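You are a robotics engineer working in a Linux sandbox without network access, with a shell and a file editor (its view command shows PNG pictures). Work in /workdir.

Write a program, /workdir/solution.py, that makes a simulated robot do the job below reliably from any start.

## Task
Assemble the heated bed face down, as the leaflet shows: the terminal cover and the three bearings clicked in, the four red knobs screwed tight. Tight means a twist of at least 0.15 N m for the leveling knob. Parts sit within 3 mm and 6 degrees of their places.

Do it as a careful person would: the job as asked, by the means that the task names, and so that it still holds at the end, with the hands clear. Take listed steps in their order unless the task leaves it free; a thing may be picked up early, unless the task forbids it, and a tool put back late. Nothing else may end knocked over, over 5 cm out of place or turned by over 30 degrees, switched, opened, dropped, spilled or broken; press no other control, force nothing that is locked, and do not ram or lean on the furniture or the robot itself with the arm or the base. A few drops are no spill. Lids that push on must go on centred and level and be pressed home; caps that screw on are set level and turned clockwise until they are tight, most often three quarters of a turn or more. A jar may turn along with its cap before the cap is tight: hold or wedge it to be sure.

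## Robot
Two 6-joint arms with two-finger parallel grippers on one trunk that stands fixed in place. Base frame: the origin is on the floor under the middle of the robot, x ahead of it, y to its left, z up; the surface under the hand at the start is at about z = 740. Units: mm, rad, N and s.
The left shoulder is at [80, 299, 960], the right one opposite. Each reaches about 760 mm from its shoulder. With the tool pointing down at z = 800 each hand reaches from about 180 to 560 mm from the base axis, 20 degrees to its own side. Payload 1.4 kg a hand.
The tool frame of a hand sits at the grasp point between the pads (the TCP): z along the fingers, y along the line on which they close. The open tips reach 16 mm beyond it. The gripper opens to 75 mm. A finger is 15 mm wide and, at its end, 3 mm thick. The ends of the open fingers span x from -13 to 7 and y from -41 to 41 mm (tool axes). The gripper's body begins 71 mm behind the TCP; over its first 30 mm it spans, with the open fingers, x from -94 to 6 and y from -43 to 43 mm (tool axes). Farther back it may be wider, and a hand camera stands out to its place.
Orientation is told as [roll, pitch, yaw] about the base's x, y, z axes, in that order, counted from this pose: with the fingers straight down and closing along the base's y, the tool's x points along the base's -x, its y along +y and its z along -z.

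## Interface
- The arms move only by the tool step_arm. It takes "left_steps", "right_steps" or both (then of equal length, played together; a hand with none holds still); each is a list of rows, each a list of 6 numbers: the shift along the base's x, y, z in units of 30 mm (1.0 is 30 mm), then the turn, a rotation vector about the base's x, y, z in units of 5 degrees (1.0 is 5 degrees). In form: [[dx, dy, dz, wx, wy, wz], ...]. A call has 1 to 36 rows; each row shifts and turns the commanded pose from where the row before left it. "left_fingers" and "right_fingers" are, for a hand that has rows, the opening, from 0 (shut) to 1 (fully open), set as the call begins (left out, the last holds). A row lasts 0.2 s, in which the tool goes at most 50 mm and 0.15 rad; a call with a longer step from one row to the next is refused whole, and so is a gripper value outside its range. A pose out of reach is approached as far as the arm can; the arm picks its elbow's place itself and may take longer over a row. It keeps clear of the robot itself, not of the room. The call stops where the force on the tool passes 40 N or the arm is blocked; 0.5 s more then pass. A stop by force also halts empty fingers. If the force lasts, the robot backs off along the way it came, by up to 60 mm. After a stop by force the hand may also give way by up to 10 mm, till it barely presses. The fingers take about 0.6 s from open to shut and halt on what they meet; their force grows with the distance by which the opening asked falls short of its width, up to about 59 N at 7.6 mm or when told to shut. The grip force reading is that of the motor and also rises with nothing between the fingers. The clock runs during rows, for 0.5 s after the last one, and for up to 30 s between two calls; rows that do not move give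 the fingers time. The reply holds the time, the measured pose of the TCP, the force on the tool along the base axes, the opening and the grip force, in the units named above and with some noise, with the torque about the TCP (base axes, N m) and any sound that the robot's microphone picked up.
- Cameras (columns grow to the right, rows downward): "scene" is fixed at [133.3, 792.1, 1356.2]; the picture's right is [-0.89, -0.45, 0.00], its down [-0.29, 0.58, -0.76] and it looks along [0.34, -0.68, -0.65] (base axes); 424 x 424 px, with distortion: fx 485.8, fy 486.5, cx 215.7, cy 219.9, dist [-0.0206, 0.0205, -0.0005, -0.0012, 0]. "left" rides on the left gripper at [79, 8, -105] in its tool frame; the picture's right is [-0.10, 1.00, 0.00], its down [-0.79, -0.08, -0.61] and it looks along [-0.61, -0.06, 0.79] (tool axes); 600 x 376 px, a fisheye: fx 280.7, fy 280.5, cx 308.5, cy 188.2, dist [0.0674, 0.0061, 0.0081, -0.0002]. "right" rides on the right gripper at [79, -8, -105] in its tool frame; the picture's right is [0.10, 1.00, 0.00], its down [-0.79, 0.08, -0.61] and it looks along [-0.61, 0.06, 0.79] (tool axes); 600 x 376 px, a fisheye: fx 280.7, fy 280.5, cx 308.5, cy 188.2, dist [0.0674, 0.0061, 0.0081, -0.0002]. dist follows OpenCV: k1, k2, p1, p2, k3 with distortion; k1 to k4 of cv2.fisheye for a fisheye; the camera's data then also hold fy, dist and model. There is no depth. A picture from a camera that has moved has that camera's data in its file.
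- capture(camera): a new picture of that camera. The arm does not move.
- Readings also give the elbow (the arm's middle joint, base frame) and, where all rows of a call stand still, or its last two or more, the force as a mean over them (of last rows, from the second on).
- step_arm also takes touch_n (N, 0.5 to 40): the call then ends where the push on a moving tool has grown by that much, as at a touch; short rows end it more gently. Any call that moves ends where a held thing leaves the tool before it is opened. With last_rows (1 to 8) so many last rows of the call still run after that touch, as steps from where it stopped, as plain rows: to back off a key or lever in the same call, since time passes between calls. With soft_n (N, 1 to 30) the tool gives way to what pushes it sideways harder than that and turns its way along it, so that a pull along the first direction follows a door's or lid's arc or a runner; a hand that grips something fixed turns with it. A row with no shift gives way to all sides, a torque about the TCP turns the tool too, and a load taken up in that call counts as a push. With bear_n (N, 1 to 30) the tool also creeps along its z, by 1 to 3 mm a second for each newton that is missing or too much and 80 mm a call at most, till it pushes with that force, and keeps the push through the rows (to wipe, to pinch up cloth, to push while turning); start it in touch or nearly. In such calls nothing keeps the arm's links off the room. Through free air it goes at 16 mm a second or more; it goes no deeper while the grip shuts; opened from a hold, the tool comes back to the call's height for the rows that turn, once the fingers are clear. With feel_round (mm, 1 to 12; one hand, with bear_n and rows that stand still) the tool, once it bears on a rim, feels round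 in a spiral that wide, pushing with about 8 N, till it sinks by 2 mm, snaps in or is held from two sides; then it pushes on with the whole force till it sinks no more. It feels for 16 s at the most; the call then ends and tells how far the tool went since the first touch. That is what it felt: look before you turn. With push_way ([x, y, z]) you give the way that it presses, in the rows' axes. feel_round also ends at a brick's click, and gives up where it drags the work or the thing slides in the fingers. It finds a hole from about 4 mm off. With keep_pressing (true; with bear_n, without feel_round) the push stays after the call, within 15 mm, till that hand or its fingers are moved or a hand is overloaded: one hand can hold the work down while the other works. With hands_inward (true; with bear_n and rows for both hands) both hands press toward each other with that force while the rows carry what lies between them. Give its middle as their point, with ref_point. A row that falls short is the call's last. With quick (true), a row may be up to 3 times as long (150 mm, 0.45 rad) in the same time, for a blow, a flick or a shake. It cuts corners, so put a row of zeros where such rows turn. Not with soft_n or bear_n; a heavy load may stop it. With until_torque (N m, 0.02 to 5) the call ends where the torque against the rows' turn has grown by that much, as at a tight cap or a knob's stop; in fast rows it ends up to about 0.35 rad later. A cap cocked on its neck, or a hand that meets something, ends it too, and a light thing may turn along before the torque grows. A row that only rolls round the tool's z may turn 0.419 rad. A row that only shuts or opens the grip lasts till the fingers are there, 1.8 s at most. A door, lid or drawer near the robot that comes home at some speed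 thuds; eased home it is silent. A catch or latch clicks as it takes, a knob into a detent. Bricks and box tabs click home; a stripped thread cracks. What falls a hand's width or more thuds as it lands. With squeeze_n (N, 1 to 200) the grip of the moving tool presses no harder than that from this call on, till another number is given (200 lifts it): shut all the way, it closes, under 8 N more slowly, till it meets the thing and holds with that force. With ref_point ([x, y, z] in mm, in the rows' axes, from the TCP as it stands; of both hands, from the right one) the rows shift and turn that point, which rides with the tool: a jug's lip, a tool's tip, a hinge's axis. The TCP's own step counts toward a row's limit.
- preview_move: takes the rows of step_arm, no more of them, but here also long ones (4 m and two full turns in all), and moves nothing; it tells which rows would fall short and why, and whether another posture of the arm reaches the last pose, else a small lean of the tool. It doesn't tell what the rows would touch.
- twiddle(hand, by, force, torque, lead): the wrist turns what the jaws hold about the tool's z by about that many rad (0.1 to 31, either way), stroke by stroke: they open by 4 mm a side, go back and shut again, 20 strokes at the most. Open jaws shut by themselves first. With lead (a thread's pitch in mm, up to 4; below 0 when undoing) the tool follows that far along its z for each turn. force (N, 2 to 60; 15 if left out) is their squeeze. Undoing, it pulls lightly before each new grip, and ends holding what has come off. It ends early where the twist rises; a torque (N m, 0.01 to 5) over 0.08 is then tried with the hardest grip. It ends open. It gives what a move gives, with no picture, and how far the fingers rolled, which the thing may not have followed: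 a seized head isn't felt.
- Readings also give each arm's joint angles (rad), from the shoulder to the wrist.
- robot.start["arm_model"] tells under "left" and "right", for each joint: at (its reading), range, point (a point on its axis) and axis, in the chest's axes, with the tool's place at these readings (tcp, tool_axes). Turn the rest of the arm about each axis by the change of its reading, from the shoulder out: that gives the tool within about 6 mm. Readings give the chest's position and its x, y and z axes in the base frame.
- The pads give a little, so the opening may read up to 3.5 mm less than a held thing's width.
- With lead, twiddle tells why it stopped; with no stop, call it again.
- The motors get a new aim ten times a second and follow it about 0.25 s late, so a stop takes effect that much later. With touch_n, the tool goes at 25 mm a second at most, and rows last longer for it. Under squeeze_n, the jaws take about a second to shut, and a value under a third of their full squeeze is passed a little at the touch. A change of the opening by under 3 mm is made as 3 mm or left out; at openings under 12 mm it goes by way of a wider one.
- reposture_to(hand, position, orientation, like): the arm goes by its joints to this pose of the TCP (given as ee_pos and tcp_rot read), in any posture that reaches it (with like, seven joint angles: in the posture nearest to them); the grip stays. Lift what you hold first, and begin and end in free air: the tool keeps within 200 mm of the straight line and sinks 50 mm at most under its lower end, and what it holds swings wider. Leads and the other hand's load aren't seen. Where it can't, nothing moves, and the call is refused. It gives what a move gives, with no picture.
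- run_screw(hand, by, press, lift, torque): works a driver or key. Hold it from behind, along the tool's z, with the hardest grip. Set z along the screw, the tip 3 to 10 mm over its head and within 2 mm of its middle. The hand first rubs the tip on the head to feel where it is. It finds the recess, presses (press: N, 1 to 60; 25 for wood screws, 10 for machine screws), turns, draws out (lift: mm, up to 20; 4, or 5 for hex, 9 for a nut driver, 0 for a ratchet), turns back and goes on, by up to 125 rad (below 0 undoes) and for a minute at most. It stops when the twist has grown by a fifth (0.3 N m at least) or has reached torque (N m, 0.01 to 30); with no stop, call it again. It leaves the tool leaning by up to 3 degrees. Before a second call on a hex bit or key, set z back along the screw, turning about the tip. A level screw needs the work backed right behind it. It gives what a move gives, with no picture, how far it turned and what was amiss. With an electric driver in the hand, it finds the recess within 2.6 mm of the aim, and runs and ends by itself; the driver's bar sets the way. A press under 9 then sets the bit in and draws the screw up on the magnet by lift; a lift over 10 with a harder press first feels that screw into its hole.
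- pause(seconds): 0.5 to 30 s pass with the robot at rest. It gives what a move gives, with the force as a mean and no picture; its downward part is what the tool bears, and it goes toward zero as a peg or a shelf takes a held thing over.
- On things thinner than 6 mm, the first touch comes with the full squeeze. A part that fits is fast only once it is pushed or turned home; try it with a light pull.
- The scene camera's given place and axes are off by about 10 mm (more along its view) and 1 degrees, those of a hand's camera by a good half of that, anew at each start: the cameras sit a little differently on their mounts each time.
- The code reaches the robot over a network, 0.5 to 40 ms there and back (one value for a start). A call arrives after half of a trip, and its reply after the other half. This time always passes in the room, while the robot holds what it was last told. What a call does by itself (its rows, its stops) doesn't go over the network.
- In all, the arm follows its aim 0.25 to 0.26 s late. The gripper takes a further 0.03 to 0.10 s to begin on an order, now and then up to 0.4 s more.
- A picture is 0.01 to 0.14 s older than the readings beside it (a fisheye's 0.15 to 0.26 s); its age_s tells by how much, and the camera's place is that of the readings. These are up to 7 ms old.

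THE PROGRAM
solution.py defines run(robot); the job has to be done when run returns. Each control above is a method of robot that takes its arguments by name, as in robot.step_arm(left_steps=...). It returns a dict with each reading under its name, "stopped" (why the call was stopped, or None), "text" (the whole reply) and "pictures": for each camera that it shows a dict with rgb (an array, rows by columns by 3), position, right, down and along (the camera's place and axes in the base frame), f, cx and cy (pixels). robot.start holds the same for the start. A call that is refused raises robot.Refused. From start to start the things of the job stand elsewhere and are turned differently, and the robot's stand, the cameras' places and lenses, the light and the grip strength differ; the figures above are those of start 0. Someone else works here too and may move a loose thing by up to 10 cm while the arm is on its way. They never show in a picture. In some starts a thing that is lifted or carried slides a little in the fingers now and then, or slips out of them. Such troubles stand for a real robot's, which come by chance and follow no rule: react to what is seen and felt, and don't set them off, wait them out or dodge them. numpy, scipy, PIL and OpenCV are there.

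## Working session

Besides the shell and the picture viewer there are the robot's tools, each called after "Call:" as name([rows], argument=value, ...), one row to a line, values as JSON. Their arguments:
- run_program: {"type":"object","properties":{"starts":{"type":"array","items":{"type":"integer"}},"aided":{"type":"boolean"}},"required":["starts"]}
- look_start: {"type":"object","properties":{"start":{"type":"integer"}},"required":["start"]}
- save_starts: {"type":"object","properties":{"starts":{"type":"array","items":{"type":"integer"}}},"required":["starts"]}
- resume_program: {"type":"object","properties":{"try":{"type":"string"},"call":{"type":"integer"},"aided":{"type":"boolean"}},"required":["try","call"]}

Start 0 reads:
t: 0.0
left_ee_pos: [271.5, 288.2, 949.6]
left_tcp_rot: [0.004, -0.003, -0.005]
left_wrist_force: [0.6, -0.5, -0.1]
left_torque: [-0.03, -0.03, 0.0]
left_width: 75.0
left_finger_force: 0.0
left_joint angles: [0.049, -0.058, 0.0, 2.002, 1.194, 1.574, 0.044]
left_elbow: [65.1, 300.2, 1223.8]
right_ee_pos: [267.6, -41.1, 952.3]
right_tcp_rot: [0.009, 0.004, 0.012]
right_wrist_force: [-1.0, -0.4, 0.1]
right_torque: [0.02, 0.01, 0.02]
right_width: 75.0
right_finger_force: 0.1
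right_joint angles: [0.796, 0.342, 0.0, 1.534, 1.26, 1.562, 0.785]
right_elbow: [136.1, -222.1, 1208.9]
chest position: [0.0, 0.0, 959.9]
chest axes: [[1.0, -0.0004, 0.0], [0.0004, 1.0, 0.0], [0.0, 0.0, 1.0]]
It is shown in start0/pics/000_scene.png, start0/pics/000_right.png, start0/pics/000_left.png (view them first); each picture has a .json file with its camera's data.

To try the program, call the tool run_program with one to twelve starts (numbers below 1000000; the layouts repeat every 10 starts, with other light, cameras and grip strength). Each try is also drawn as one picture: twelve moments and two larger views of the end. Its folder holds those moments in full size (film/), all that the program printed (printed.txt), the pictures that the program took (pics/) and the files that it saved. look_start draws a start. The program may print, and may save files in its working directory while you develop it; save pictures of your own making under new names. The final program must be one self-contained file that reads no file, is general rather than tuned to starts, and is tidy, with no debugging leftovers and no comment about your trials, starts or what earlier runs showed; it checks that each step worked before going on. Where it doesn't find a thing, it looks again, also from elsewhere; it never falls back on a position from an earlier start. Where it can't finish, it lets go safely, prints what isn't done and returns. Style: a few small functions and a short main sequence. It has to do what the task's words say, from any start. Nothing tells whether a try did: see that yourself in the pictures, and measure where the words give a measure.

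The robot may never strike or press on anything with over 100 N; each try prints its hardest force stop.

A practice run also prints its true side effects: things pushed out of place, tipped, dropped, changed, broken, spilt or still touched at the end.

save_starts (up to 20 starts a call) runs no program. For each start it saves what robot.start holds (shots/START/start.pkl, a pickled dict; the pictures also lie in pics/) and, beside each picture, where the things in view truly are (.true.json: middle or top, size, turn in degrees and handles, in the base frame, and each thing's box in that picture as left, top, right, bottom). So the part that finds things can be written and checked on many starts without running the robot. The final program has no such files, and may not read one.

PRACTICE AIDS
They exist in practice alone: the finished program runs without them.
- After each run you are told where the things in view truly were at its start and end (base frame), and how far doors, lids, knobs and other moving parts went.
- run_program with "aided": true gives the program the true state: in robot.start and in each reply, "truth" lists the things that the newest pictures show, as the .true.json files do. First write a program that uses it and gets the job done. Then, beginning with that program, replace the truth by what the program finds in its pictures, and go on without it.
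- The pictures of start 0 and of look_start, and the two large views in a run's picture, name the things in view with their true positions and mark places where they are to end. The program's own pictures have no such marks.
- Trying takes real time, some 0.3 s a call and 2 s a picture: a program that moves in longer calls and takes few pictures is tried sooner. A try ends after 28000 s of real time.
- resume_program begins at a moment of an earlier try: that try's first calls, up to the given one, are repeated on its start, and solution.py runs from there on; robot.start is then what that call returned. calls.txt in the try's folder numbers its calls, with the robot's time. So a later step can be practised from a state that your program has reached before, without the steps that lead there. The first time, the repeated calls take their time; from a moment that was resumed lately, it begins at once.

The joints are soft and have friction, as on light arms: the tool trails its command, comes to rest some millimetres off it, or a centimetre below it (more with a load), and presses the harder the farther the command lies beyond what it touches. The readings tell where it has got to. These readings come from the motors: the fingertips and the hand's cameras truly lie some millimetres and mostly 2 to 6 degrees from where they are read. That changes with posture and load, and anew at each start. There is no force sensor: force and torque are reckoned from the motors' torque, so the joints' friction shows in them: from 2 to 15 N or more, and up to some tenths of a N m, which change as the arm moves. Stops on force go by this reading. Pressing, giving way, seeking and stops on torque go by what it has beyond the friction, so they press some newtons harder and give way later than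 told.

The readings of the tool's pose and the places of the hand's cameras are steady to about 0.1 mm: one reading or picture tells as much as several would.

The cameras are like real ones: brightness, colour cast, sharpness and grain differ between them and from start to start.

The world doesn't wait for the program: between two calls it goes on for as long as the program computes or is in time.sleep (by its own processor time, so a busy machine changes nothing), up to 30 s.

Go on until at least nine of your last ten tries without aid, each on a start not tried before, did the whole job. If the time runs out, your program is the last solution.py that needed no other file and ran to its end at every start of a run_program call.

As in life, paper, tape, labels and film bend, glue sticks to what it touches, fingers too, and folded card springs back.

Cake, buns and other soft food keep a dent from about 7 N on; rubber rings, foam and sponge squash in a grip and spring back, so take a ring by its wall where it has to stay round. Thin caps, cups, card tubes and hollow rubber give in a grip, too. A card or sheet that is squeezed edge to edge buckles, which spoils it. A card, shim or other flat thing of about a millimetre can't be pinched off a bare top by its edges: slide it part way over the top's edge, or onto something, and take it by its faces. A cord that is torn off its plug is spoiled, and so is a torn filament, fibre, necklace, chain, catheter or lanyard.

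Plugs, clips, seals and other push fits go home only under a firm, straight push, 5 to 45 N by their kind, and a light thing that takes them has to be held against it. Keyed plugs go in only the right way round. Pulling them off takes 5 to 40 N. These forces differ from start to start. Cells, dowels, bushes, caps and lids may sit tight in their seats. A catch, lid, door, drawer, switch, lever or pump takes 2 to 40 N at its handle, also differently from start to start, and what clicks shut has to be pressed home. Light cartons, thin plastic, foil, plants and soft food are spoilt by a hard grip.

```bash
cd /workdir; ls -laR . | head -50; cat start0/pics/*.json; nproc; free -g; python3 -V; pip list 2>/dev/null
```

```text
.:
total 16
drwxr-xr-x  4 agent agent 4096 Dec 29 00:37 .
drwxr-xr-x 22 root  root  4096 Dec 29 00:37 ..
drwxr-xr-x  2 agent agent 4096 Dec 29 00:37 pics
drwxr-xr-x  3 agent agent 4096 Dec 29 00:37 start0

./pics:
total 8
drwxr-xr-x 2 agent agent 4096 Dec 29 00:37 .
drwxr-xr-x 4 agent agent 4096 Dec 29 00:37 ..

./start0:
total 12
drwxr-xr-x 3 agent agent 4096 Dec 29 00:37 .
drwxr-xr-x 4 agent agent 4096 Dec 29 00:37 ..
drwxr-xr-x 2 agent agent 4096 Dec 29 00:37 pics

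./start0/pics:
total 948
drwxr-xr-x 2 agent agent   4096 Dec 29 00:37 .
drwxr-xr-x 3 agent agent   4096 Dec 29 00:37 ..
-rw-r--r-- 1 agent agent    271 Jan  1  1970 000_left.json
-rw-r--r-- 1 agent agent 316390 Jan  1  1970 000_left.png
-rw-r--r-- 1 agent agent    271 Jan  1  1970 000_right.json
-rw-r--r-- 1 agent agent 316919 Jan  1  1970 000_right.png
-rw-r--r-- 1 agent agent    276 Jan  1  1970 000_scene.json
-rw-r--r-- 1 agent agent 311103 Jan  1  1970 000_scene.png
{"position": [191.9, 296.6, 1054.0], "right": [0.102, 0.9948, 0.004], "down": [0.7837, -0.0829, 0.6155], "along": [0.6126, -0.0597, -0.7881], "f": 280.7, "cx": 308.5, "cy": 188.2, "fy": 280.5, "dist": [0.0674, 0.0061, 0.0081, -0.0002], "model": "fisheye", "age_s": 0.188}{"position": [187.9, -51.1, 1056.8], "right": [-0.1092, 0.994, 0.0098], "down": [0.7876, 0.0805, 0.6108], "along": [0.6063, 0.0744, -0.7917], "f": 280.7, "cx": 308.5, "cy": 188.2, "fy": 280.5, "dist": [0.0674, 0.0061, 0.0081, -0.0002], "model": "fisheye", "age_s": 0.225}{"position": [133.3, 792.1, 1356.2], "right": [-0.8944, -0.4473, 0.0], "down": [-0.291, 0.5818, -0.7595], "along": [0.3397, -0.6793, -0.6505], "f": 485.8, "cx": 215.7, "cy": 219.9, "fy": 486.5, "dist": [-0.0206, 0.0205, -0.0005, -0.0012, 0], "model": "radial", "age_s": 0.084}2
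               total        used        free      shared  buff/cache   available
Mem:               3           0           3           0           0           3
Swap:              0           0           0
Python 3.13.15
```

View /workdir/start0/pics/000_scene.png

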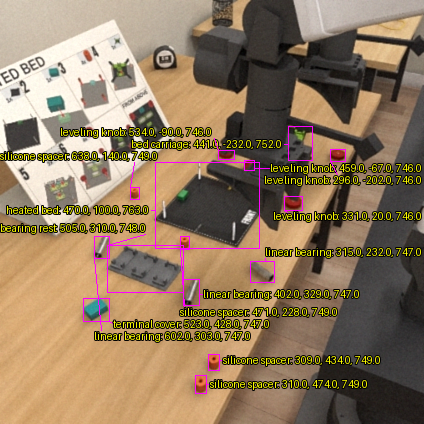

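View /workdir/start0/pics/000_right.png

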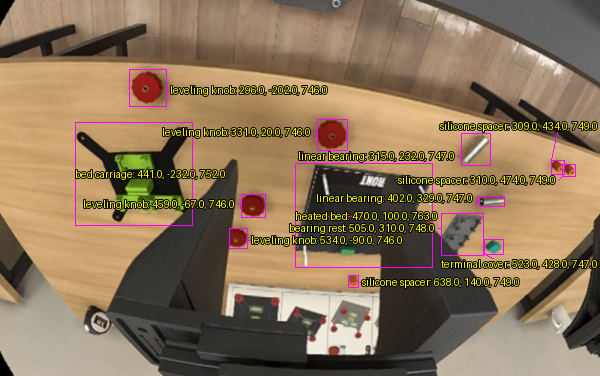

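View /workdir/start0/pics/000_left.png

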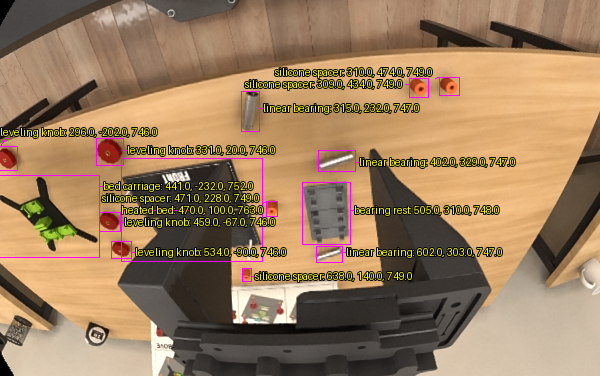

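Call:
save_starts(starts=[0,1,2,3,4,5,6,7,8,9,10,11,12,13,14,15,16,17,18,19])

```text
shots/0: start.pkl, pics/000_scene.true.json, pics/000_right.true.json, pics/000_left.true.json
shots/1: start.pkl, pics/000_scene.true.json, pics/000_right.true.json, pics/000_left.true.json
shots/2: start.pkl, pics/000_scene.true.json, pics/000_right.true.json, pics/000_left.true.json
shots/3: start.pkl, pics/000_scene.true.json, pics/000_right.true.json, pics/000_left.true.json
shots/4: start.pkl, pics/000_scene.true.json, pics/000_right.true.json, pics/000_left.true.json
shots/5: start.pkl, pics/000_scene.true.json, pics/000_right.true.json, pics/000_left.true.json
shots/6: start.pkl, pics/000_scene.true.json, pics/000_right.true.json, pics/000_left.true.json
shots/7: start.pkl, pics/000_scene.true.json, pics/000_right.true.json, pics/000_left.true.json
shots/8: start.pkl, pics/000_scene.true.json, pics/000_right.true.json, pics/000_left.true.json
shots/9: start.pkl, pics/000_scene.true.json, pics/000_right.true.json, pics/000_left.true.json
shots/10: start.pkl, pics/000_scene.true.json, pics/000_right.true.json, pics/000_left.true.json
shots/11: start.pkl, pics/000_scene.true.json, pics/000_right.true.json, pics/000_left.true.json
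shots/12: start.pkl, pics/000_scene.true.json, pics/000_right.true.json, pics/000_left.true.json
shots/13: start.pkl, pics/000_scene.true.json, pics/000_right.true.json, pics/000_left.true.json
shots/14: start.pkl, pics/000_scene.true.json, pics/000_right.true.json, pics/000_left.true.json
shots/15: start.pkl, pics/000_scene.true.json, pics/000_right.true.json, pics/000_left.true.json
shots/16: start.pkl, pics/000_scene.true.json, pics/000_right.true.json, pics/000_left.true.json
shots/17: start.pkl, pics/000_scene.true.json, pics/000_right.true.json, pics/000_left.true.json
shots/18: start.pkl, pics/000_scene.true.json, pics/000_right.true.json, pics/000_left.true.json
shots/19: start.pkl, pics/000_scene.true.json, pics/000_right.true.json, pics/000_left.true.json
```

```bash
cd /workdir; python3 -c "
import numpy, scipy, cv2, PIL
print(numpy.__version__, scipy.__version__, cv2.__version__, PIL.__version__)
"; python3 -c "import matplotlib; print(matplotlib.__version__)"; python3 -c "import torch"; python3 -c "import sklearn";python3 -c "import numba"; which gcc g++ cc
```

```text
2.3.5 1.16.1 4.12.0 12.3.0Traceback (most recent call last):
  File "<string>", line 1, in <module>
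    import matplotlib; print(matplotlib.__version__)
    ^^^^^^^^^^^^^^^^^
ModuleNotFoundError: No module named 'matplotlib'
Traceback (most recent call last):
  File "<string>", line 1, in <module>
    import torch
ModuleNotFoundError: No module named 'torch'
Traceback (most recent call last):
  File "<string>", line 1, in <module>
    import sklearn
ModuleNotFoundError: No module named 'sklearn'
Traceback (most recent call last):
  File "<string>", line 1, in <module>
    import numba
ModuleNotFoundError: No module named 'numba'
which: no gcc in (/usr/local/sbin:/usr/local/bin:/usr/sbin:/usr/bin:/sbin:/bin)
which: no g++ in (/usr/local/sbin:/usr/local/bin:/usr/sbin:/usr/bin:/sbin:/bin)
which: no cc in (/usr/local/sbin:/usr/local/bin:/usr/sbin:/usr/bin:/sbin:/bin)
```

```bash
cd /workdir; ls -R shots/0; cat shots/0/pics/000_scene.true.json; echo; python3 -c "
import pickle,numpy as np
d=pickle.load(open('shots/0/start.pkl','rb'))
for k,v in d.items():
    if k=='pictures':
        for c,p in v.items(): print(c,{a:(b if a!='rgb' else b.shape) for a,b in p.items()})
    else: print(k,':',v)
"
```

```text
shots/0:
pics
start.pkl

shots/0/pics:
000_left.json
000_left.png
000_left.true.json
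000_right.json
000_right.png
000_right.true.json
000_scene.json
000_scene.png
000_scene.true.json
{"time_s": 0.0, "things": [{"name": "heated bed", "centre": [470.0, 100.0, 763.0], "size": [180.0, 180.0, 46.0], "yaw": -90.0, "tilt": 0, "foot_top_z": [740.0, 786.0], "box": [155, 162, 259, 248]}, {"name": "silicone spacer", "centre": [638.0, 140.0, 749.0], "size": [16.0, 16.0, 18.0], "yaw": -167.0, "tilt": 0, "foot_top_z": [740.0, 758.0], "box": [130, 187, 139, 199]}, {"name": "silicone spacer", "centre": [310.0, 474.0, 749.0], "size": [16.0, 16.0, 18.0], "yaw": 56.0, "tilt": 0, "foot_top_z": [740.0, 758.0], "box": [195, 375, 206, 393]}, {"name": "silicone spacer", "centre": [471.0, 228.0, 749.0], "size": [16.0, 16.0, 18.0], "yaw": -121.0, "tilt": 0, "foot_top_z": [740.0, 758.0], "box": [180, 236, 189, 249]}, {"name": "silicone spacer", "centre": [309.0, 434.0, 749.0], "size": [16.0, 16.0, 18.0], "yaw": 115.0, "tilt": 0, "foot_top_z": [740.0, 758.0], "box": [208, 354, 219, 370]}, {"name": "bed carriage", "centre": [441.0, -232.0, 752.0], "size": [169.0, 169.0, 25.0], "yaw": -83.0, "tilt": 0, "foot_top_z": [740.0, 765.0], "box": [288, 126, 312, 160]}, {"name": "terminal cover", "centre": [523.0, 428.0, 747.0], "size": [32.0, 22.0, 14.0], "yaw": 69.0, "tilt": 0, "foot_top_z": [740.0, 754.0], "box": [83, 298, 109, 321]}, {"name": "linear bearing", "centre": [402.0, 329.0, 747.0], "size": [45.0, 15.0, 15.0], "yaw": -77.0, "tilt": 0, "foot_top_z": [740.0, 755.0], "box": [183, 279, 199, 305]}, {"name": "linear bearing", "centre": [315.0, 232.0, 747.0], "size": [45.0, 15.0, 15.0], "yaw": -21.0, "tilt": 0, "foot_top_z": [740.0, 755.0], "box": [250, 261, 274, 282]}, {"name": "linear bearing", "centre": [602.0, 303.0, 747.0], "size": [45.0, 15.0, 15.0], "yaw": -72.0, "tilt": 0, "foot_top_z":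 [740.0, 755.0], "box": [94, 236, 109, 258]}, {"name": "leveling knob", "centre": [331.0, 20.0, 746.0], "size": [36.0, 36.0, 13.0], "yaw": 42.0, "tilt": 0, "foot_top_z": [740.0, 753.0], "box": [284, 196, 302, 210]}, {"name": "leveling knob", "centre": [534.0, -90.0, 746.0], "size": [36.0, 36.0, 13.0], "yaw": 155.0, "tilt": 0, "foot_top_z": [740.0, 753.0], "box": [218, 150, 234, 159]}, {"name": "leveling knob", "centre": [459.0, -67.0, 746.0], "size": [36.0, 36.0, 13.0], "yaw": 168.0, "tilt": 0, "foot_top_z": [740.0, 753.0], "box": [244, 160, 254, 170]}, {"name": "leveling knob", "centre": [296.0, -202.0, 746.0], "size": [36.0, 36.0, 13.0], "yaw": -168.0, "tilt": 0, "foot_top_z": [740.0, 753.0], "box": [330, 149, 345, 161]}, {"name": "bearing rest", "centre": [505.0, 310.0, 748.0], "size": [64.0, 120.0, 16.0], "yaw": -90.0, "tilt": 0, "foot_top_z": [740.0, 755.0], "box": [107, 245, 183, 292]}]}
stopped : None
text : t: 0.0
left_ee_pos: [271.5, 288.2, 949.6]
left_tcp_rot: [0.004, -0.003, -0.005]
left_wrist_force: [0.6, -0.5, -0.1]
left_torque: [-0.03, -0.03, 0.0]
left_width: 75.0
left_finger_force: 0.0
left_joint angles: [0.049, -0.058, 0.0, 2.002, 1.194, 1.574, 0.044]
left_elbow: [65.1, 300.2, 1223.8]
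right_ee_pos: [267.6, -41.1, 952.3]
right_tcp_rot: [0.009, 0.004, 0.012]
right_wrist_force: [-1.0, -0.4, 0.1]
right_torque: [0.02, 0.01, 0.02]
right_width: 75.0
right_finger_force: 0.1
right_joint angles: [0.796, 0.342, 0.0, 1.534, 1.26, 1.562, 0.785]
right_elbow: [136.1, -222.1, 1208.9]
chest position: [0.0, 0.0, 959.9]
chest axes: [[1.0, -0.0004, 0.0], [0.0004, 1.0, 0.0], [0.0, 0.0, 1.0]]
t : 0.0
left_ee_pos : [271.5, 288.2, 949.6]
left_tcp_rot : [0.004, -0.003, -0.005]
left_wrist_force : [0.6, -0.5, -0.1]
left_torque : [-0.03, -0.03, 0.0]
left_width : 75.0
left_finger_force : 0.0
left_joint angles : [0.049, -0.058, 0.0, 2.002, 1.194, 1.574, 0.044]
left_elbow : [65.1, 300.2, 1223.8]
right_ee_pos : [267.6, -41.1, 952.3]
right_tcp_rot : [0.009, 0.004, 0.012]
right_wrist_force : [-1.0, -0.4, 0.1]
right_torque : [0.02, 0.01, 0.02]
right_width : 75.0
right_finger_force : 0.1
right_joint angles : [0.796, 0.342, 0.0, 1.534, 1.26, 1.562, 0.785]
right_elbow : [136.1, -222.1, 1208.9]
chest position : [0.0, 0.0, 959.9]
chest axes : [[1.0, -0.0004, 0.0], [0.0004, 1.0, 0.0], [0.0, 0.0, 1.0]]
scene {'position': array([ 133.3,  792.1, 1356.2]), 'right': array([-0.8944, -0.4473,  0.    ]), 'down': array([-0.291 ,  0.5818, -0.7595]), 'along': array([ 0.3397, -0.6793, -0.6505]), 'f': 485.8, 'cx': 215.7, 'cy': 219.9, 'fy': 486.5, 'dist': array([-0.0206,  0.0205, -0.0005, -0.0012,  0.    ]), 'model': 'radial', 'age_s': 0.084, 'rgb': (424, 424, 3)}
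right {'position': array([ 187.9,  -51.1, 1056.8]), 'right': array([-0.1092,  0.994 ,  0.0098]), 'down': array([0.7876, 0.0805, 0.6108]), 'along': array([ 0.6063,  0.0744, -0.7917]), 'f': 280.7, 'cx': 308.5, 'cy': 188.2, 'fy': 280.5, 'dist': array([ 0.0674,  0.0061,  0.0081, -0.0002]), 'model': 'fisheye', 'age_s': 0.225, 'rgb': (376, 600, 3)}
left {'position': array([ 191.9,  296.6, 1054. ]), 'right': array([0.102 , 0.9948, 0.004 ]), 'down': array([ 0.7837, -0.0829,  0.6155]), 'along': array([ 0.6126, -0.0597, -0.7881]), 'f': 280.7, 'cx': 308.5, 'cy': 188.2, 'fy': 280.5, 'dist': array([ 0.0674,  0.0061,  0.0081, -0.0002]), 'model': 'fisheye', 'age_s': 0.188, 'rgb': (376, 600, 3)}
arm_model : {'left': {'at': [0.04869, -0.05829, 0.0, 2.00172, 1.19433, 1.57411, 0.04433], 'range': [[-2.58309, 3.01942], [-1.53589, 2.05949], [0.0, 0.0], [0.03491, 3.05433], [-1.53589, 1.53589], [0.03491, 3.10669], [-2.05949, 2.05949]], 'point': [[60.0, 300.0, -40.9], [80.0, 299.0, 0.0], [80.0, 299.0, 0.0], [64.6, 299.8, 263.6], [314.3, 287.6, 230.2], [354.1, 285.7, 156.4], [314.8, 287.7, 120.9]], 'axis': [[0.0, 0.0, -1.0], [0.0486, 0.9988, 0.0], [0.0, 0.0, 0.0], [0.0486, 0.9988, 0.0], [0.0486, 0.9988, 0.0], [0.9988, -0.0486, 0.0039], [-0.0041, -0.0032, 1.0]], 'slides': [False, False, False, False, False, False, False], 'tcp': [271.3, 288.3, -10.2], 'tool_axes': [[-1.0, 0.0044, -0.0041], [0.0044, 1.0, 0.0032], [0.0041, 0.0032, -1.0]]}, 'right': {'at': [0.79674, 0.34261, 0.0, 1.53362, 1.26083, 1.5619, 0.7847], 'range': [[-2.58309, 3.01942], [-1.53589, 2.05949], [0.0, 0.0], [0.03491, 3.05433], [-1.53589, 1.53589], [0.03491, 3.10669], [-2.05949, 2.05949]], 'point': [[60.0, -300.0, -40.9], [74.0, -285.7, 0.0], [74.0, -285.7, 0.0], [136.0, -222.3, 248.6], [311.9, -42.3, 232.2], [339.8, -13.8, 158.4],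 [312.1, -41.7, 122.9]], 'axis': [[0.0, 0.0, 1.0], [-0.715, 0.6991, 0.0], [0.0, 0.0, 0.0], [-0.715, 0.6991, 0.0], [-0.715, 0.6991, 0.0], [-0.6991, -0.715, -0.0044], [-0.0032, 0.0094, -1.0]], 'slides': [False, False, False, False, False, False, False], 'tcp': [267.6, -41.0, -8.0], 'tool_axes': [[-0.9999, -0.012, 0.0031], [-0.0119, 0.9999, 0.0094], [-0.0032, 0.0094, -1.0]]}}
```

```bash
cd /workdir; mkdir -p v; python3 -c "
from PIL import Image
ims=[Image.open(f'shots/{i}/pics/000_scene.png').convert('RGB') for i in range(10)]
W=Image.new('RGB',(424*4,424*3))
for i,im in enumerate(ims): W.paste(im,((i%4)*424,(i//4)*424))
W.save('v/scenes.png')
ims[0].resize((1272,1272),Image.LANCZOS).save('v/s0.png')
"
```

```text
(no output)
```

View /workdir/v/scenes.png

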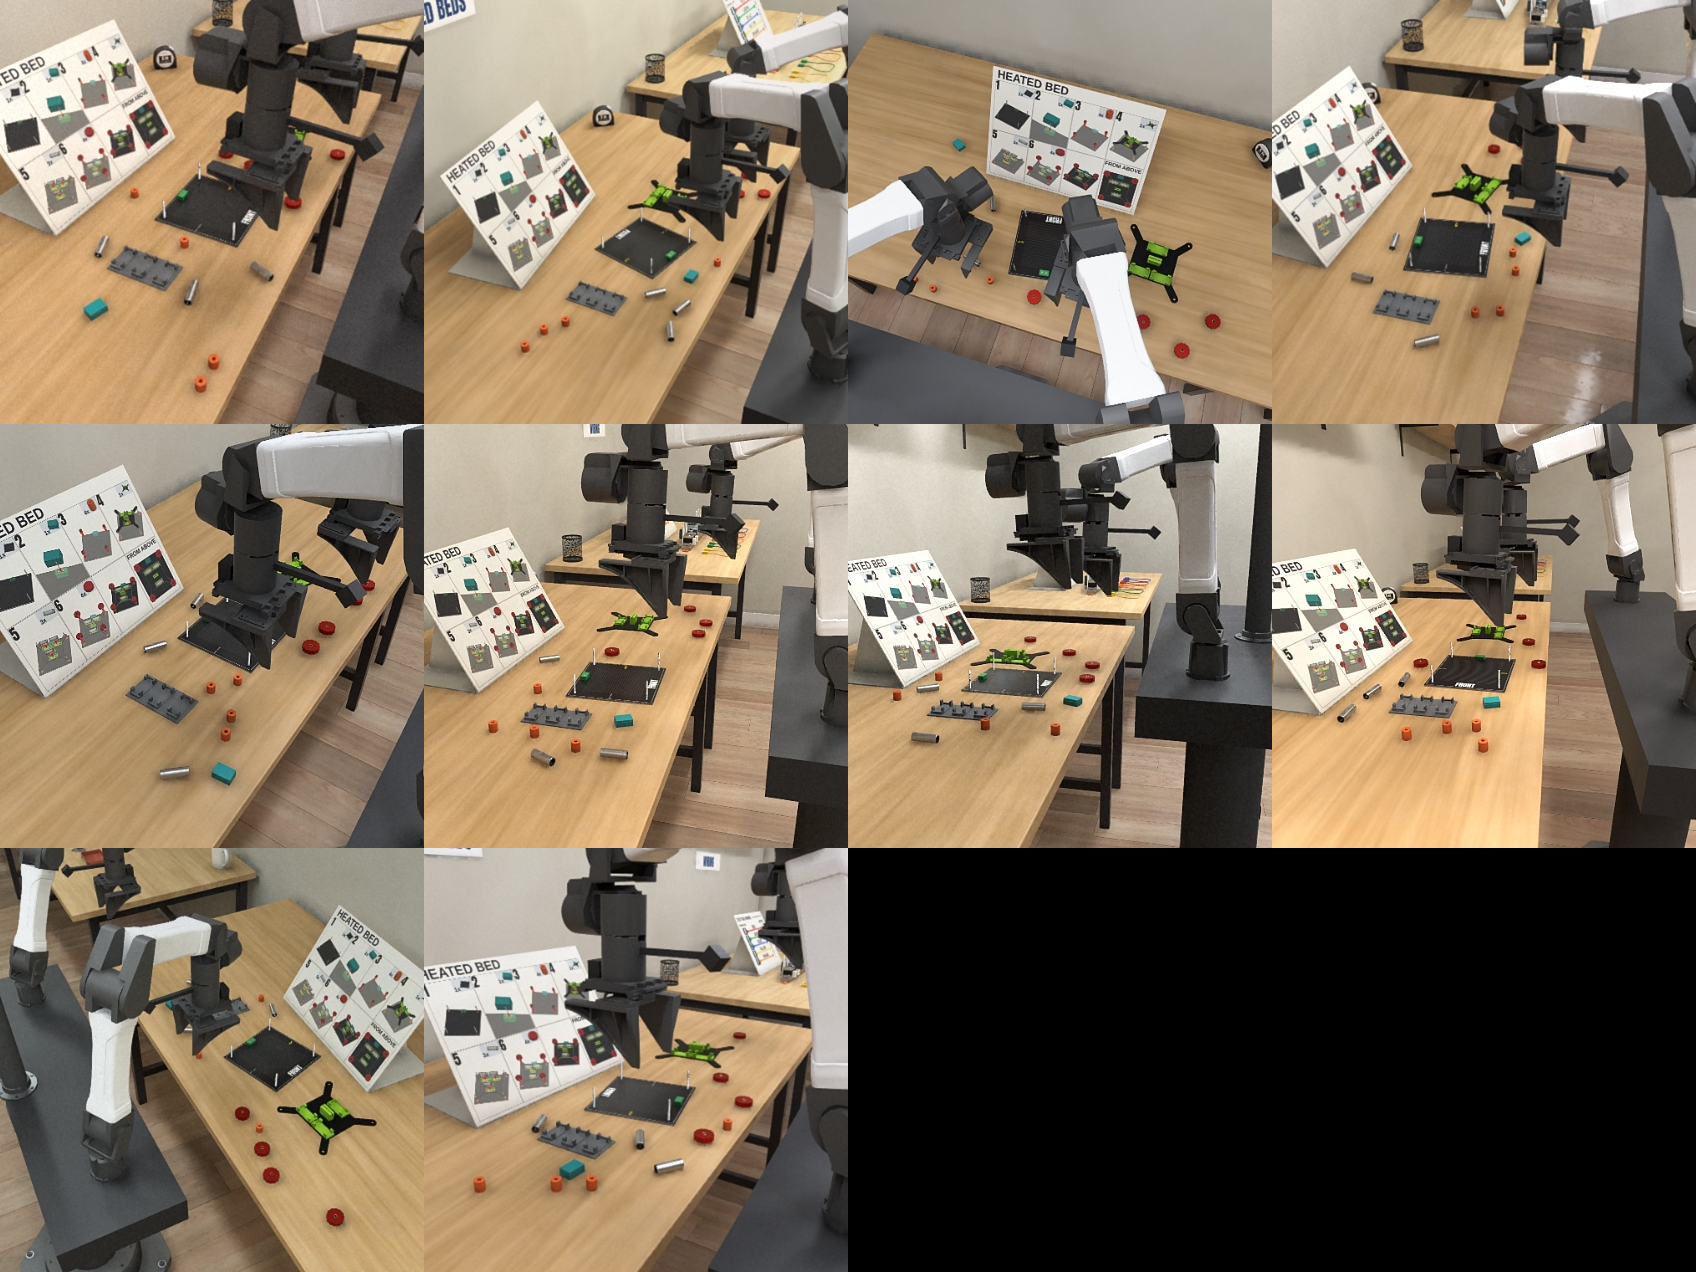

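View /workdir/v/s0.png

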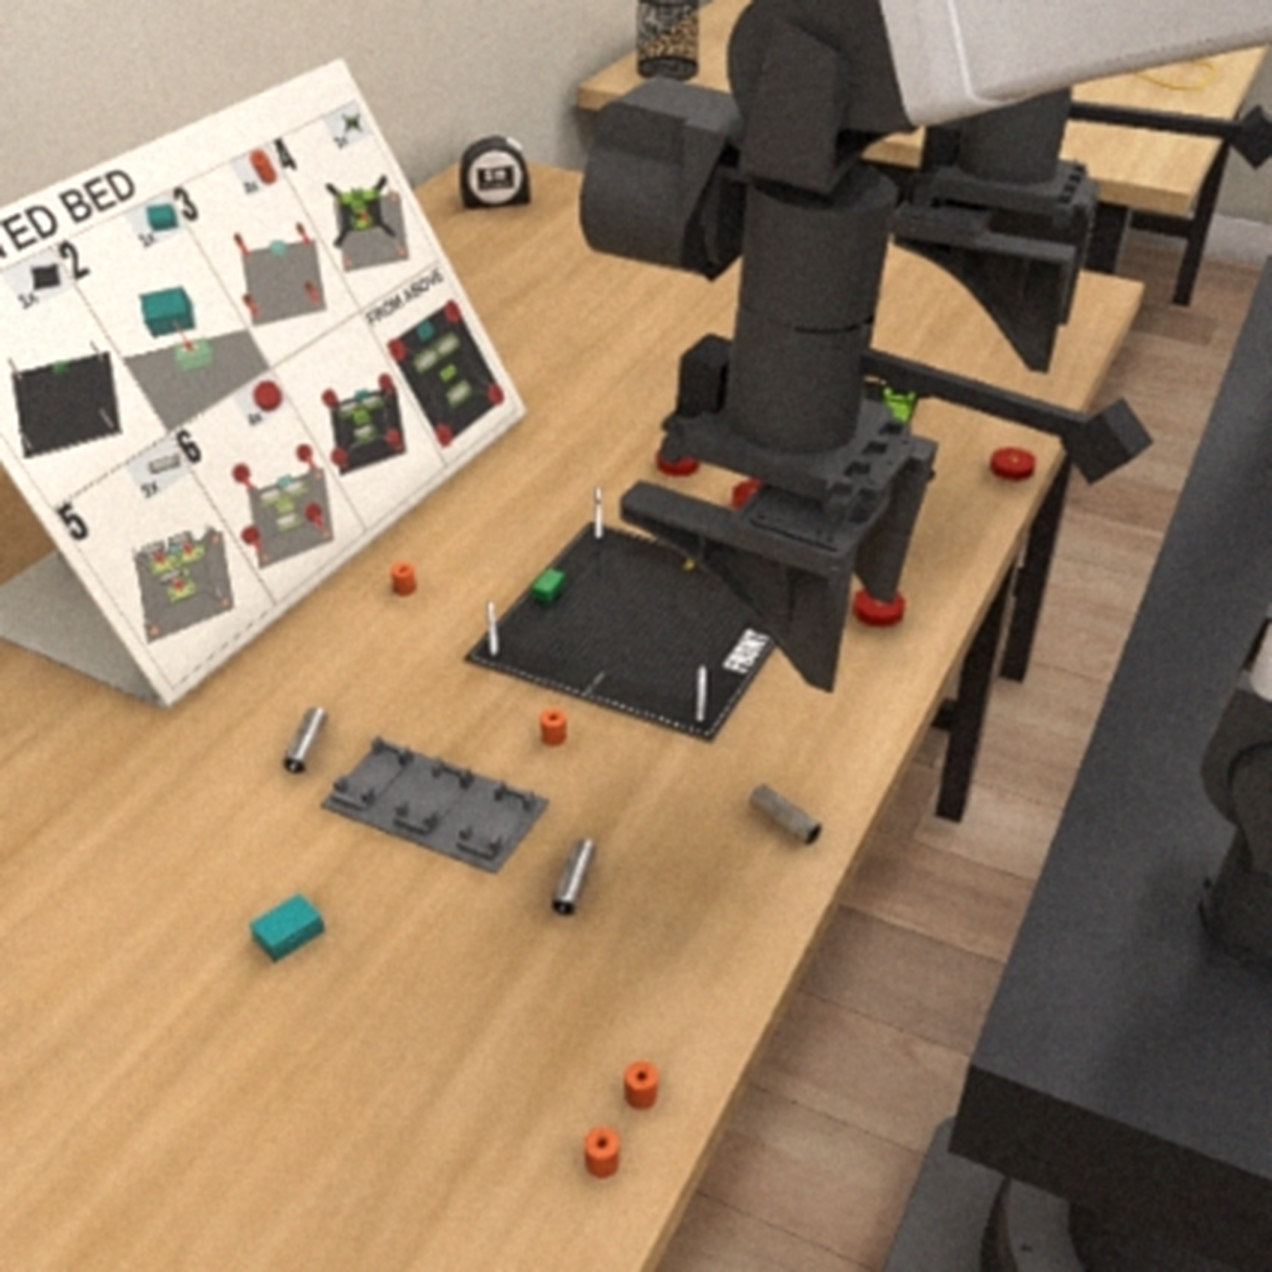

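```bash
cd /workdir; cat > lay.py <<'E'
import json,glob,pickle,sys
for i in range(20):
    th={}
    for f in glob.glob(f'shots/{i}/pics/*.true.json'):
        for t in json.load(open(f))['things']:
            th[(t['name'],tuple(t['centre']))]=t
    d=pickle.load(open(f'shots/{i}/start.pkl','rb'))
    print('---',i,d['left_ee_pos'],d['right_ee_pos'],d['chest position'],d['chest axes'][0], d['pictures']['scene']['position'], d['pictures']['left']['f'], d['pictures']['left']['cx'],d['pictures']['left']['rgb'].shape)
    if i<11:
      by={}
      for (n,c),t in sorted(th.items()): by.setdefault(n,[]).append((int(c[0]),int(c[1]),int(c[2]),int(t['yaw'])))
      for n in by: print('  ',n,by[n])
E
python3 lay.py
```

```text
--- 0 [271.5, 288.2, 949.6] [267.6, -41.1, 952.3] [0.0, 0.0, 959.9] [1.0, -0.0004, 0.0] [ 133.3  792.1 1356.2] 280.7 308.5 (376, 600, 3)
   bearing rest [(505, 310, 748, -90)]
   bed carriage [(441, -232, 752, -83)]
   heated bed [(470, 100, 763, -90)]
   leveling knob [(296, -202, 746, -168), (331, 20, 746, 42), (459, -67, 746, 168), (534, -90, 746, 155)]
   linear bearing [(315, 232, 747, -21), (402, 329, 747, -77), (602, 303, 747, -72)]
   silicone spacer [(309, 434, 749, 115), (310, 474, 749, 56), (471, 228, 749, -121), (638, 140, 749, -167)]
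   terminal cover [(523, 428, 747, 69)]
--- 1 [292.1, 162.2, 994.1] [311.6, -117.3, 953.4] [-0.1, -0.1, 960.0] [1.0, -0.0004, 0.0] [  42.8 1000.9 1578.8] 280.7 308.5 (376, 600, 3)
   bearing rest [(555, 210, 748, -90)]
   bed carriage [(579, -224, 752, -90)]
   heated bed [(540, -9, 763, 77)]
   leveling knob [(345, -361, 746, -176), (409, -329, 746, 164), (419, -441, 746, -25), (601, -388, 746, 51)]
   linear bearing [(369, 236, 747, -62), (374, 162, 747, -106), (445, 144, 747, -135)]
   silicone spacer [(358, -14, 749, 17), (573, 306, 749, 19), (600, 344, 749, 135), (607, 400, 749, -14)]
   terminal cover [(395, 58, 747, 84)]
--- 2 [313.8, 121.3, 953.0] [296.8, -152.9, 1009.1] [-0.1, 0.1, 960.0] [1.0, -0.0004, 0.0] [ 122.8 -168.5 1822.8] 280.7 308.5 (376, 600, 3)
   bearing rest [(505, 260, 748, -90)]
   bed carriage [(529, -297, 752, 86)]
   heated bed [(491, -29, 763, 98)]
   leveling knob [(332, -407, 746, -25), (352, -35, 746, 91), (371, -304, 746, -35), (421, -466, 746, -44)]
   linear bearing [(396, 146, 747, 75), (442, 404, 747, -148), (563, 153, 747, -155)]
   silicone spacer [(299, 209, 749, -88), (307, 264, 749, -77), (359, 83, 749, -148), (372, 509, 749, -85)]
   terminal cover [(707, 310, 747, -122)]
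--- 3 [324.1, 82.7, 952.2] [320.0, -229.5, 973.2] [-0.1, -0.0, 960.0] [1.0, -0.0004, 0.0] [ 276.3  863.6 1577.8] 280.7 308.5 (376, 600, 3)
   bearing rest [(605, 160, 748, -90)]
   bed carriage [(579, -269, 752, 77)]
   heated bed [(572, -37, 763, -82)]
   leveling knob [(424, -329, 746, 91), (473, -416, 746, 126), (493, -496, 746, -53), (574, -452, 746, -16)]
   linear bearing [(536, 235, 747, 32), (699, -14, 747, 98), (722, 110, 747, -3)]
   silicone spacer [(414, 12, 749, 19), (421, 130, 749, -67), (432, -44, 749, -24), (467, 146, 749, -139)]
   terminal cover [(421, -97, 747, -122)]
--- 4 [351.4, 177.8, 951.9] [315.7, -101.1, 952.0] [0.1, 0.1, 960.0] [1.0, 0.0, 0.0] [ 137.6  648.6 1401.1] 280.7 308.5 (376, 600, 3)
   bearing rest [(555, 210, 748, -90)]
   bed carriage [(546, -289, 752, -111)]
   heated bed [(545, -28, 763, -90)]
   leveling knob [(379, -347, 746, -131), (381, -275, 746, -170), (390, -141, 746, 136), (392, -66, 746, 36)]
   linear bearing [(436, 325, 747, 43), (651, 112, 747, -121), (675, -64, 747, -78)]
   silicone spacer [(411, 218, 749, 41), (425, 179, 749, 24), (463, 98, 749, 13), (492, 144, 749, -36)]
   terminal cover [(372, 283, 747, -175)]
--- 5 [328.5, 279.4, 1009.0] [297.6, -406.7, 951.1] [-0.1, 0.1, 960.0] [1.0, -0.0004, 0.0] [ 171.7 1109.1 1275.7] 280.7 308.5 (376, 600, 3)
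   bearing rest [(555, 210, 748, -90)]
   bed carriage [(556, -353, 752, 92)]
   heated bed [(487, 27, 763, -87)]
   leveling knob [(359, -392, 746, 80), (366, -302, 746, -163), (424, -507, 746, 31), (547, -120, 746, -63)]
   linear bearing [(412, 311, 747, 4), (521, 352, 747, -25), (675, -41, 747, -145)]
   silicone spacer [(481, 307, 749, -106), (568, 281, 749, 52), (634, 118, 749, -51), (648, 284, 749, 2)]
   terminal cover [(427, 198, 747, -153)]
--- 6 [290.2, 270.8, 1006.2] [269.2, -51.6, 950.8] [-0.1, -0.1, 959.9] [1.0, -0.0004, 0.0] [  98.9 1213.5 1131.3] 280.7 308.5 (376, 600, 3)
   bearing rest [(505, 260, 748, -90)]
   bed carriage [(538, -144, 752, 2)]
   heated bed [(470, 50, 763, -90)]
   leveling knob [(312, 7, 746, -138), (319, -106, 746, -41), (401, -214, 746, 31), (544, -339, 746, 66)]
   linear bearing [(379, 214, 747, 7), (513, 404, 747, -2), (628, 156, 747, -142)]
   silicone spacer [(309, 322, 749, 127), (436, 326, 749, 76), (641, 74, 749, -131), (665, 220, 749, -114)]
   terminal cover [(312, 162, 747, -20)]
--- 7 [342.0, 200.5, 952.2] [315.6, -104.9, 953.6] [0.2, -0.2, 960.0] [1.0, -0.0004, 0.0] [ 284.7  752.6 1101.2] 280.7 308.5 (376, 600, 3)
   bearing rest [(505, 160, 748, -90)]
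   bed carriage [(458, -311, 752, 93)]
   heated bed [(443, -16, 763, 178)]
   leveling knob [(292, -70, 746, -11), (326, -226, 746, 143), (368, -481, 746, -21), (579, -35, 746, -91)]
   linear bearing [(585, 59, 747, 95), (629, 125, 747, -100), (637, 214, 747, -89)]
   silicone spacer [(366, 275, 749, 81), (388, 221, 749, -48), (437, 234, 749, -150), (500, 264, 749, 34)]
   terminal cover [(376, 132, 747, 19)]
--- 8 [337.4, 507.9, 953.6] [306.8, -127.2, 953.0] [0.0, -0.1, 959.9] [1.0, -0.0004, 0.0] [ -46.1 -971.4 1735. ] 280.7 308.5 (376, 600, 3)
   bearing rest [(555, 160, 748, -90)]
   bed carriage [(574, -303, 752, 96)]
   heated bed [(568, -71, 763, 18)]
   leveling knob [(372, -392, 746, 129), (390, -323, 746, 11), (402, -211, 746, 20), (432, -537, 746, 6)]
   linear bearing [(416, 125, 747, -31), (527, 311, 747, 128), (668, 92, 747, -110)]
   silicone spacer [(399, 18, 749, -81), (414, -269, 749, -28), (556, 262, 749, -85), (666, 153, 749, -147)]
   terminal cover [(423, 248, 747, 98)]
--- 9 [337.6, 205.1, 952.7] [283.6, -429.0, 989.7] [0.1, 0.0, 960.2] [1.0, -0.0004, 0.0] [  67.5  735.3 1158. ] 280.7 308.5 (376, 600, 3)
   bearing rest [(505, 160, 748, -90)]
   bed carriage [(508, -361, 752, 7)]
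   heated bed [(489, -45, 763, 101)]
   leveling knob [(304, -124, 746, 59), (320, 44, 746, -151), (388, -220, 746, -5), (452, -541, 746, 22)]
   linear bearing [(330, 158, 747, -127), (409, 110, 747, -60), (591, 153, 747, -68)]
   silicone spacer [(298, -14, 749, -160), (406, 257, 749, 162), (448, 284, 749, 43), (541, 341, 749, -161)]
   terminal cover [(453, 240, 747, 81)]
--- 10 [340.3, 308.3, 950.4] [269.8, -19.6, 952.2] [0.2, 0.0, 960.1] [1.0, -0.0004, 0.0] [  -3.   815.6 1142.1] 280.7 308.5 (376, 600, 3)
   bearing rest [(505, 310, 748, -90)]
   bed carriage [(441, -232, 752, -83)]
   heated bed [(470, 100, 763, -90)]
   leveling knob [(296, -202, 746, -168), (331, 20, 746, 42), (459, -67, 746, 168), (534, -90, 746, 155)]
   linear bearing [(315, 232, 747, -21), (402, 329, 747, -77), (602, 303, 747, -72)]
   silicone spacer [(309, 434, 749, 115), (310, 474, 749, 56), (471, 228, 749, -121), (638, 140, 749, -167)]
   terminal cover [(523, 428, 747, 69)]
--- 11 [305.7, 129.9, 953.1] [306.1, -129.5, 976.3] [0.1, 0.2, 960.1] [1.0, -0.0004, 0.0] [ 161.4  666.3 1480.5] 280.7 308.5 (376, 600, 3)
--- 12 [307.1, 128.3, 953.2] [255.7, -90.1, 1000.9] [-0.0, -0.1, 960.0] [1.0, -0.0004, 0.0] [ 214.6  937.  1119.7] 280.7 308.5 (376, 600, 3)
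--- 13 [289.8, 416.6, 975.1] [307.4, -249.7, 951.3] [0.1, -0.1, 960.0] [1.0, -0.0004, 0.0] [ 376.5  514.3 1663.9] 280.7 308.5 (376, 600, 3)
--- 14 [305.9, 128.6, 951.6] [341.7, -501.0, 952.0] [-0.0, -0.2, 960.1] [1.0, 0.0, 0.0] [ 105.9  727.6 1208.1] 280.7 308.5 (376, 600, 3)
--- 15 [318.9, 235.6, 992.5] [297.2, -405.0, 950.6] [-0.1, 0.1, 960.1] [1.0, -0.0004, 0.0] [ 356.5  548.9 1590. ] 280.7 308.5 (376, 600, 3)
--- 16 [321.5, 232.5, 1002.8] [269.1, -48.4, 951.1] [0.1, 0.1, 960.0] [1.0, -0.0004, 0.0] [  94.2 1176.  1280. ] 280.7 308.5 (376, 600, 3)
--- 17 [342.6, 199.2, 952.0] [323.3, -75.6, 953.8] [0.0, 0.2, 959.9] [1.0, 0.0, 0.0] [ 234.  1085.4 1200.2] 280.7 308.5 (376, 600, 3)
--- 18 [316.9, 96.4, 953.9] [303.6, -136.4, 979.7] [0.0, 0.0, 959.8] [1.0, -0.0004, 0.0] [  53.4  663.7 1223.5] 280.7 308.5 (376, 600, 3)
--- 19 [281.0, 183.6, 1019.6] [268.2, -51.1, 952.4] [0.1, 0.0, 959.8] [1.0, -0.0004, 0.0] [ 108.3  583.1 1482.3] 280.7 308.5 (376, 600, 3)
```

Call:
look_start(start=2)

```text
t: 0.0
left_ee_pos: [313.8, 121.3, 953.0]
left_tcp_rot: [0.005, -0.01, -0.004]
left_wrist_force: [-0.6, 0.6, -0.1]
left_torque: [0.01, 0.01, 0.0]
left_width: 75.1
left_finger_force: 0.1
left_joint angles: [0.546, 0.286, 0.0, 1.604, 1.248, 1.581, 0.543]
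left_elbow: [141.1, 251.0, 1212.9]
right_ee_pos: [296.8, -152.9, 1009.1]
right_tcp_rot: [0.009, 0.004, 0.002]
right_wrist_force: [0.2, -1.2, 0.6]
right_torque: [0.01, 0.0, -0.01]
right_width: 75.1
right_finger_force: 0.1
right_joint angles: [0.478, 0.176, 0.0, 1.518, 1.447, 1.562, 0.476]
right_elbow: [119.2, -268.9, 1220.0]
chest position: [-0.1, 0.1, 960.0]
chest axes: [[1.0, -0.0004, 0.0], [0.0004, 1.0, 0.0], [0.0, 0.0, 1.0]]
pictures: runs/002_start2/pics/000_scene.png, runs/002_start2/pics/000_right.png, runs/002_start2/pics/000_left.png
```

View /workdir/runs/002_start2/pics/000_scene.png

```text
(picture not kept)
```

```bash
cd /workdir; python3 -c "
from PIL import Image
W=Image.new('RGB',(600*3,376*4))
k=0
for i in range(6):
  for c in ('left','right'):
    W.paste(Image.open(f'shots/{i+1}/pics/000_{c}.png').convert('RGB'),((k%3)*600,(k//3)*376)); k+=1
W.save('v/hands.png')
"; for i in 0 1 10 20; do cat shots/$i/pics/000_left.json; echo; done
```

```text
{"position": [191.9, 296.6, 1054.0], "right": [0.102, 0.9948, 0.004], "down": [0.7837, -0.0829, 0.6155], "along": [0.6126, -0.0597, -0.7881], "f": 280.7, "cx": 308.5, "cy": 188.2, "fy": 280.5, "dist": [0.0674, 0.0061, 0.0081, -0.0002], "model": "fisheye", "age_s": 0.188}
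{"position": [211.8, 170.9, 1098.0], "right": [0.1094, 0.994, -0.0027], "down": [0.7809, -0.0842, 0.6189], "along": [0.6149, -0.0698, -0.7854], "f": 280.7, "cx": 308.5, "cy": 188.2, "fy": 280.5, "dist": [0.0674, 0.0061, 0.0081, -0.0002], "model": "fisheye", "age_s": 0.22}
{"position": [260.9, 317.3, 1054.9], "right": [0.1162, 0.9932, 0.0072], "down": [0.7838, -0.0961, 0.6135], "along": [0.61, -0.0657, -0.7896], "f": 280.7, "cx": 308.5, "cy": 188.2, "fy": 280.5, "dist": [0.0674, 0.0061, 0.0081, -0.0002], "model": "fisheye", "age_s": 0.222}
cat: shots/20/pics/000_left.json: No such file or directory
```

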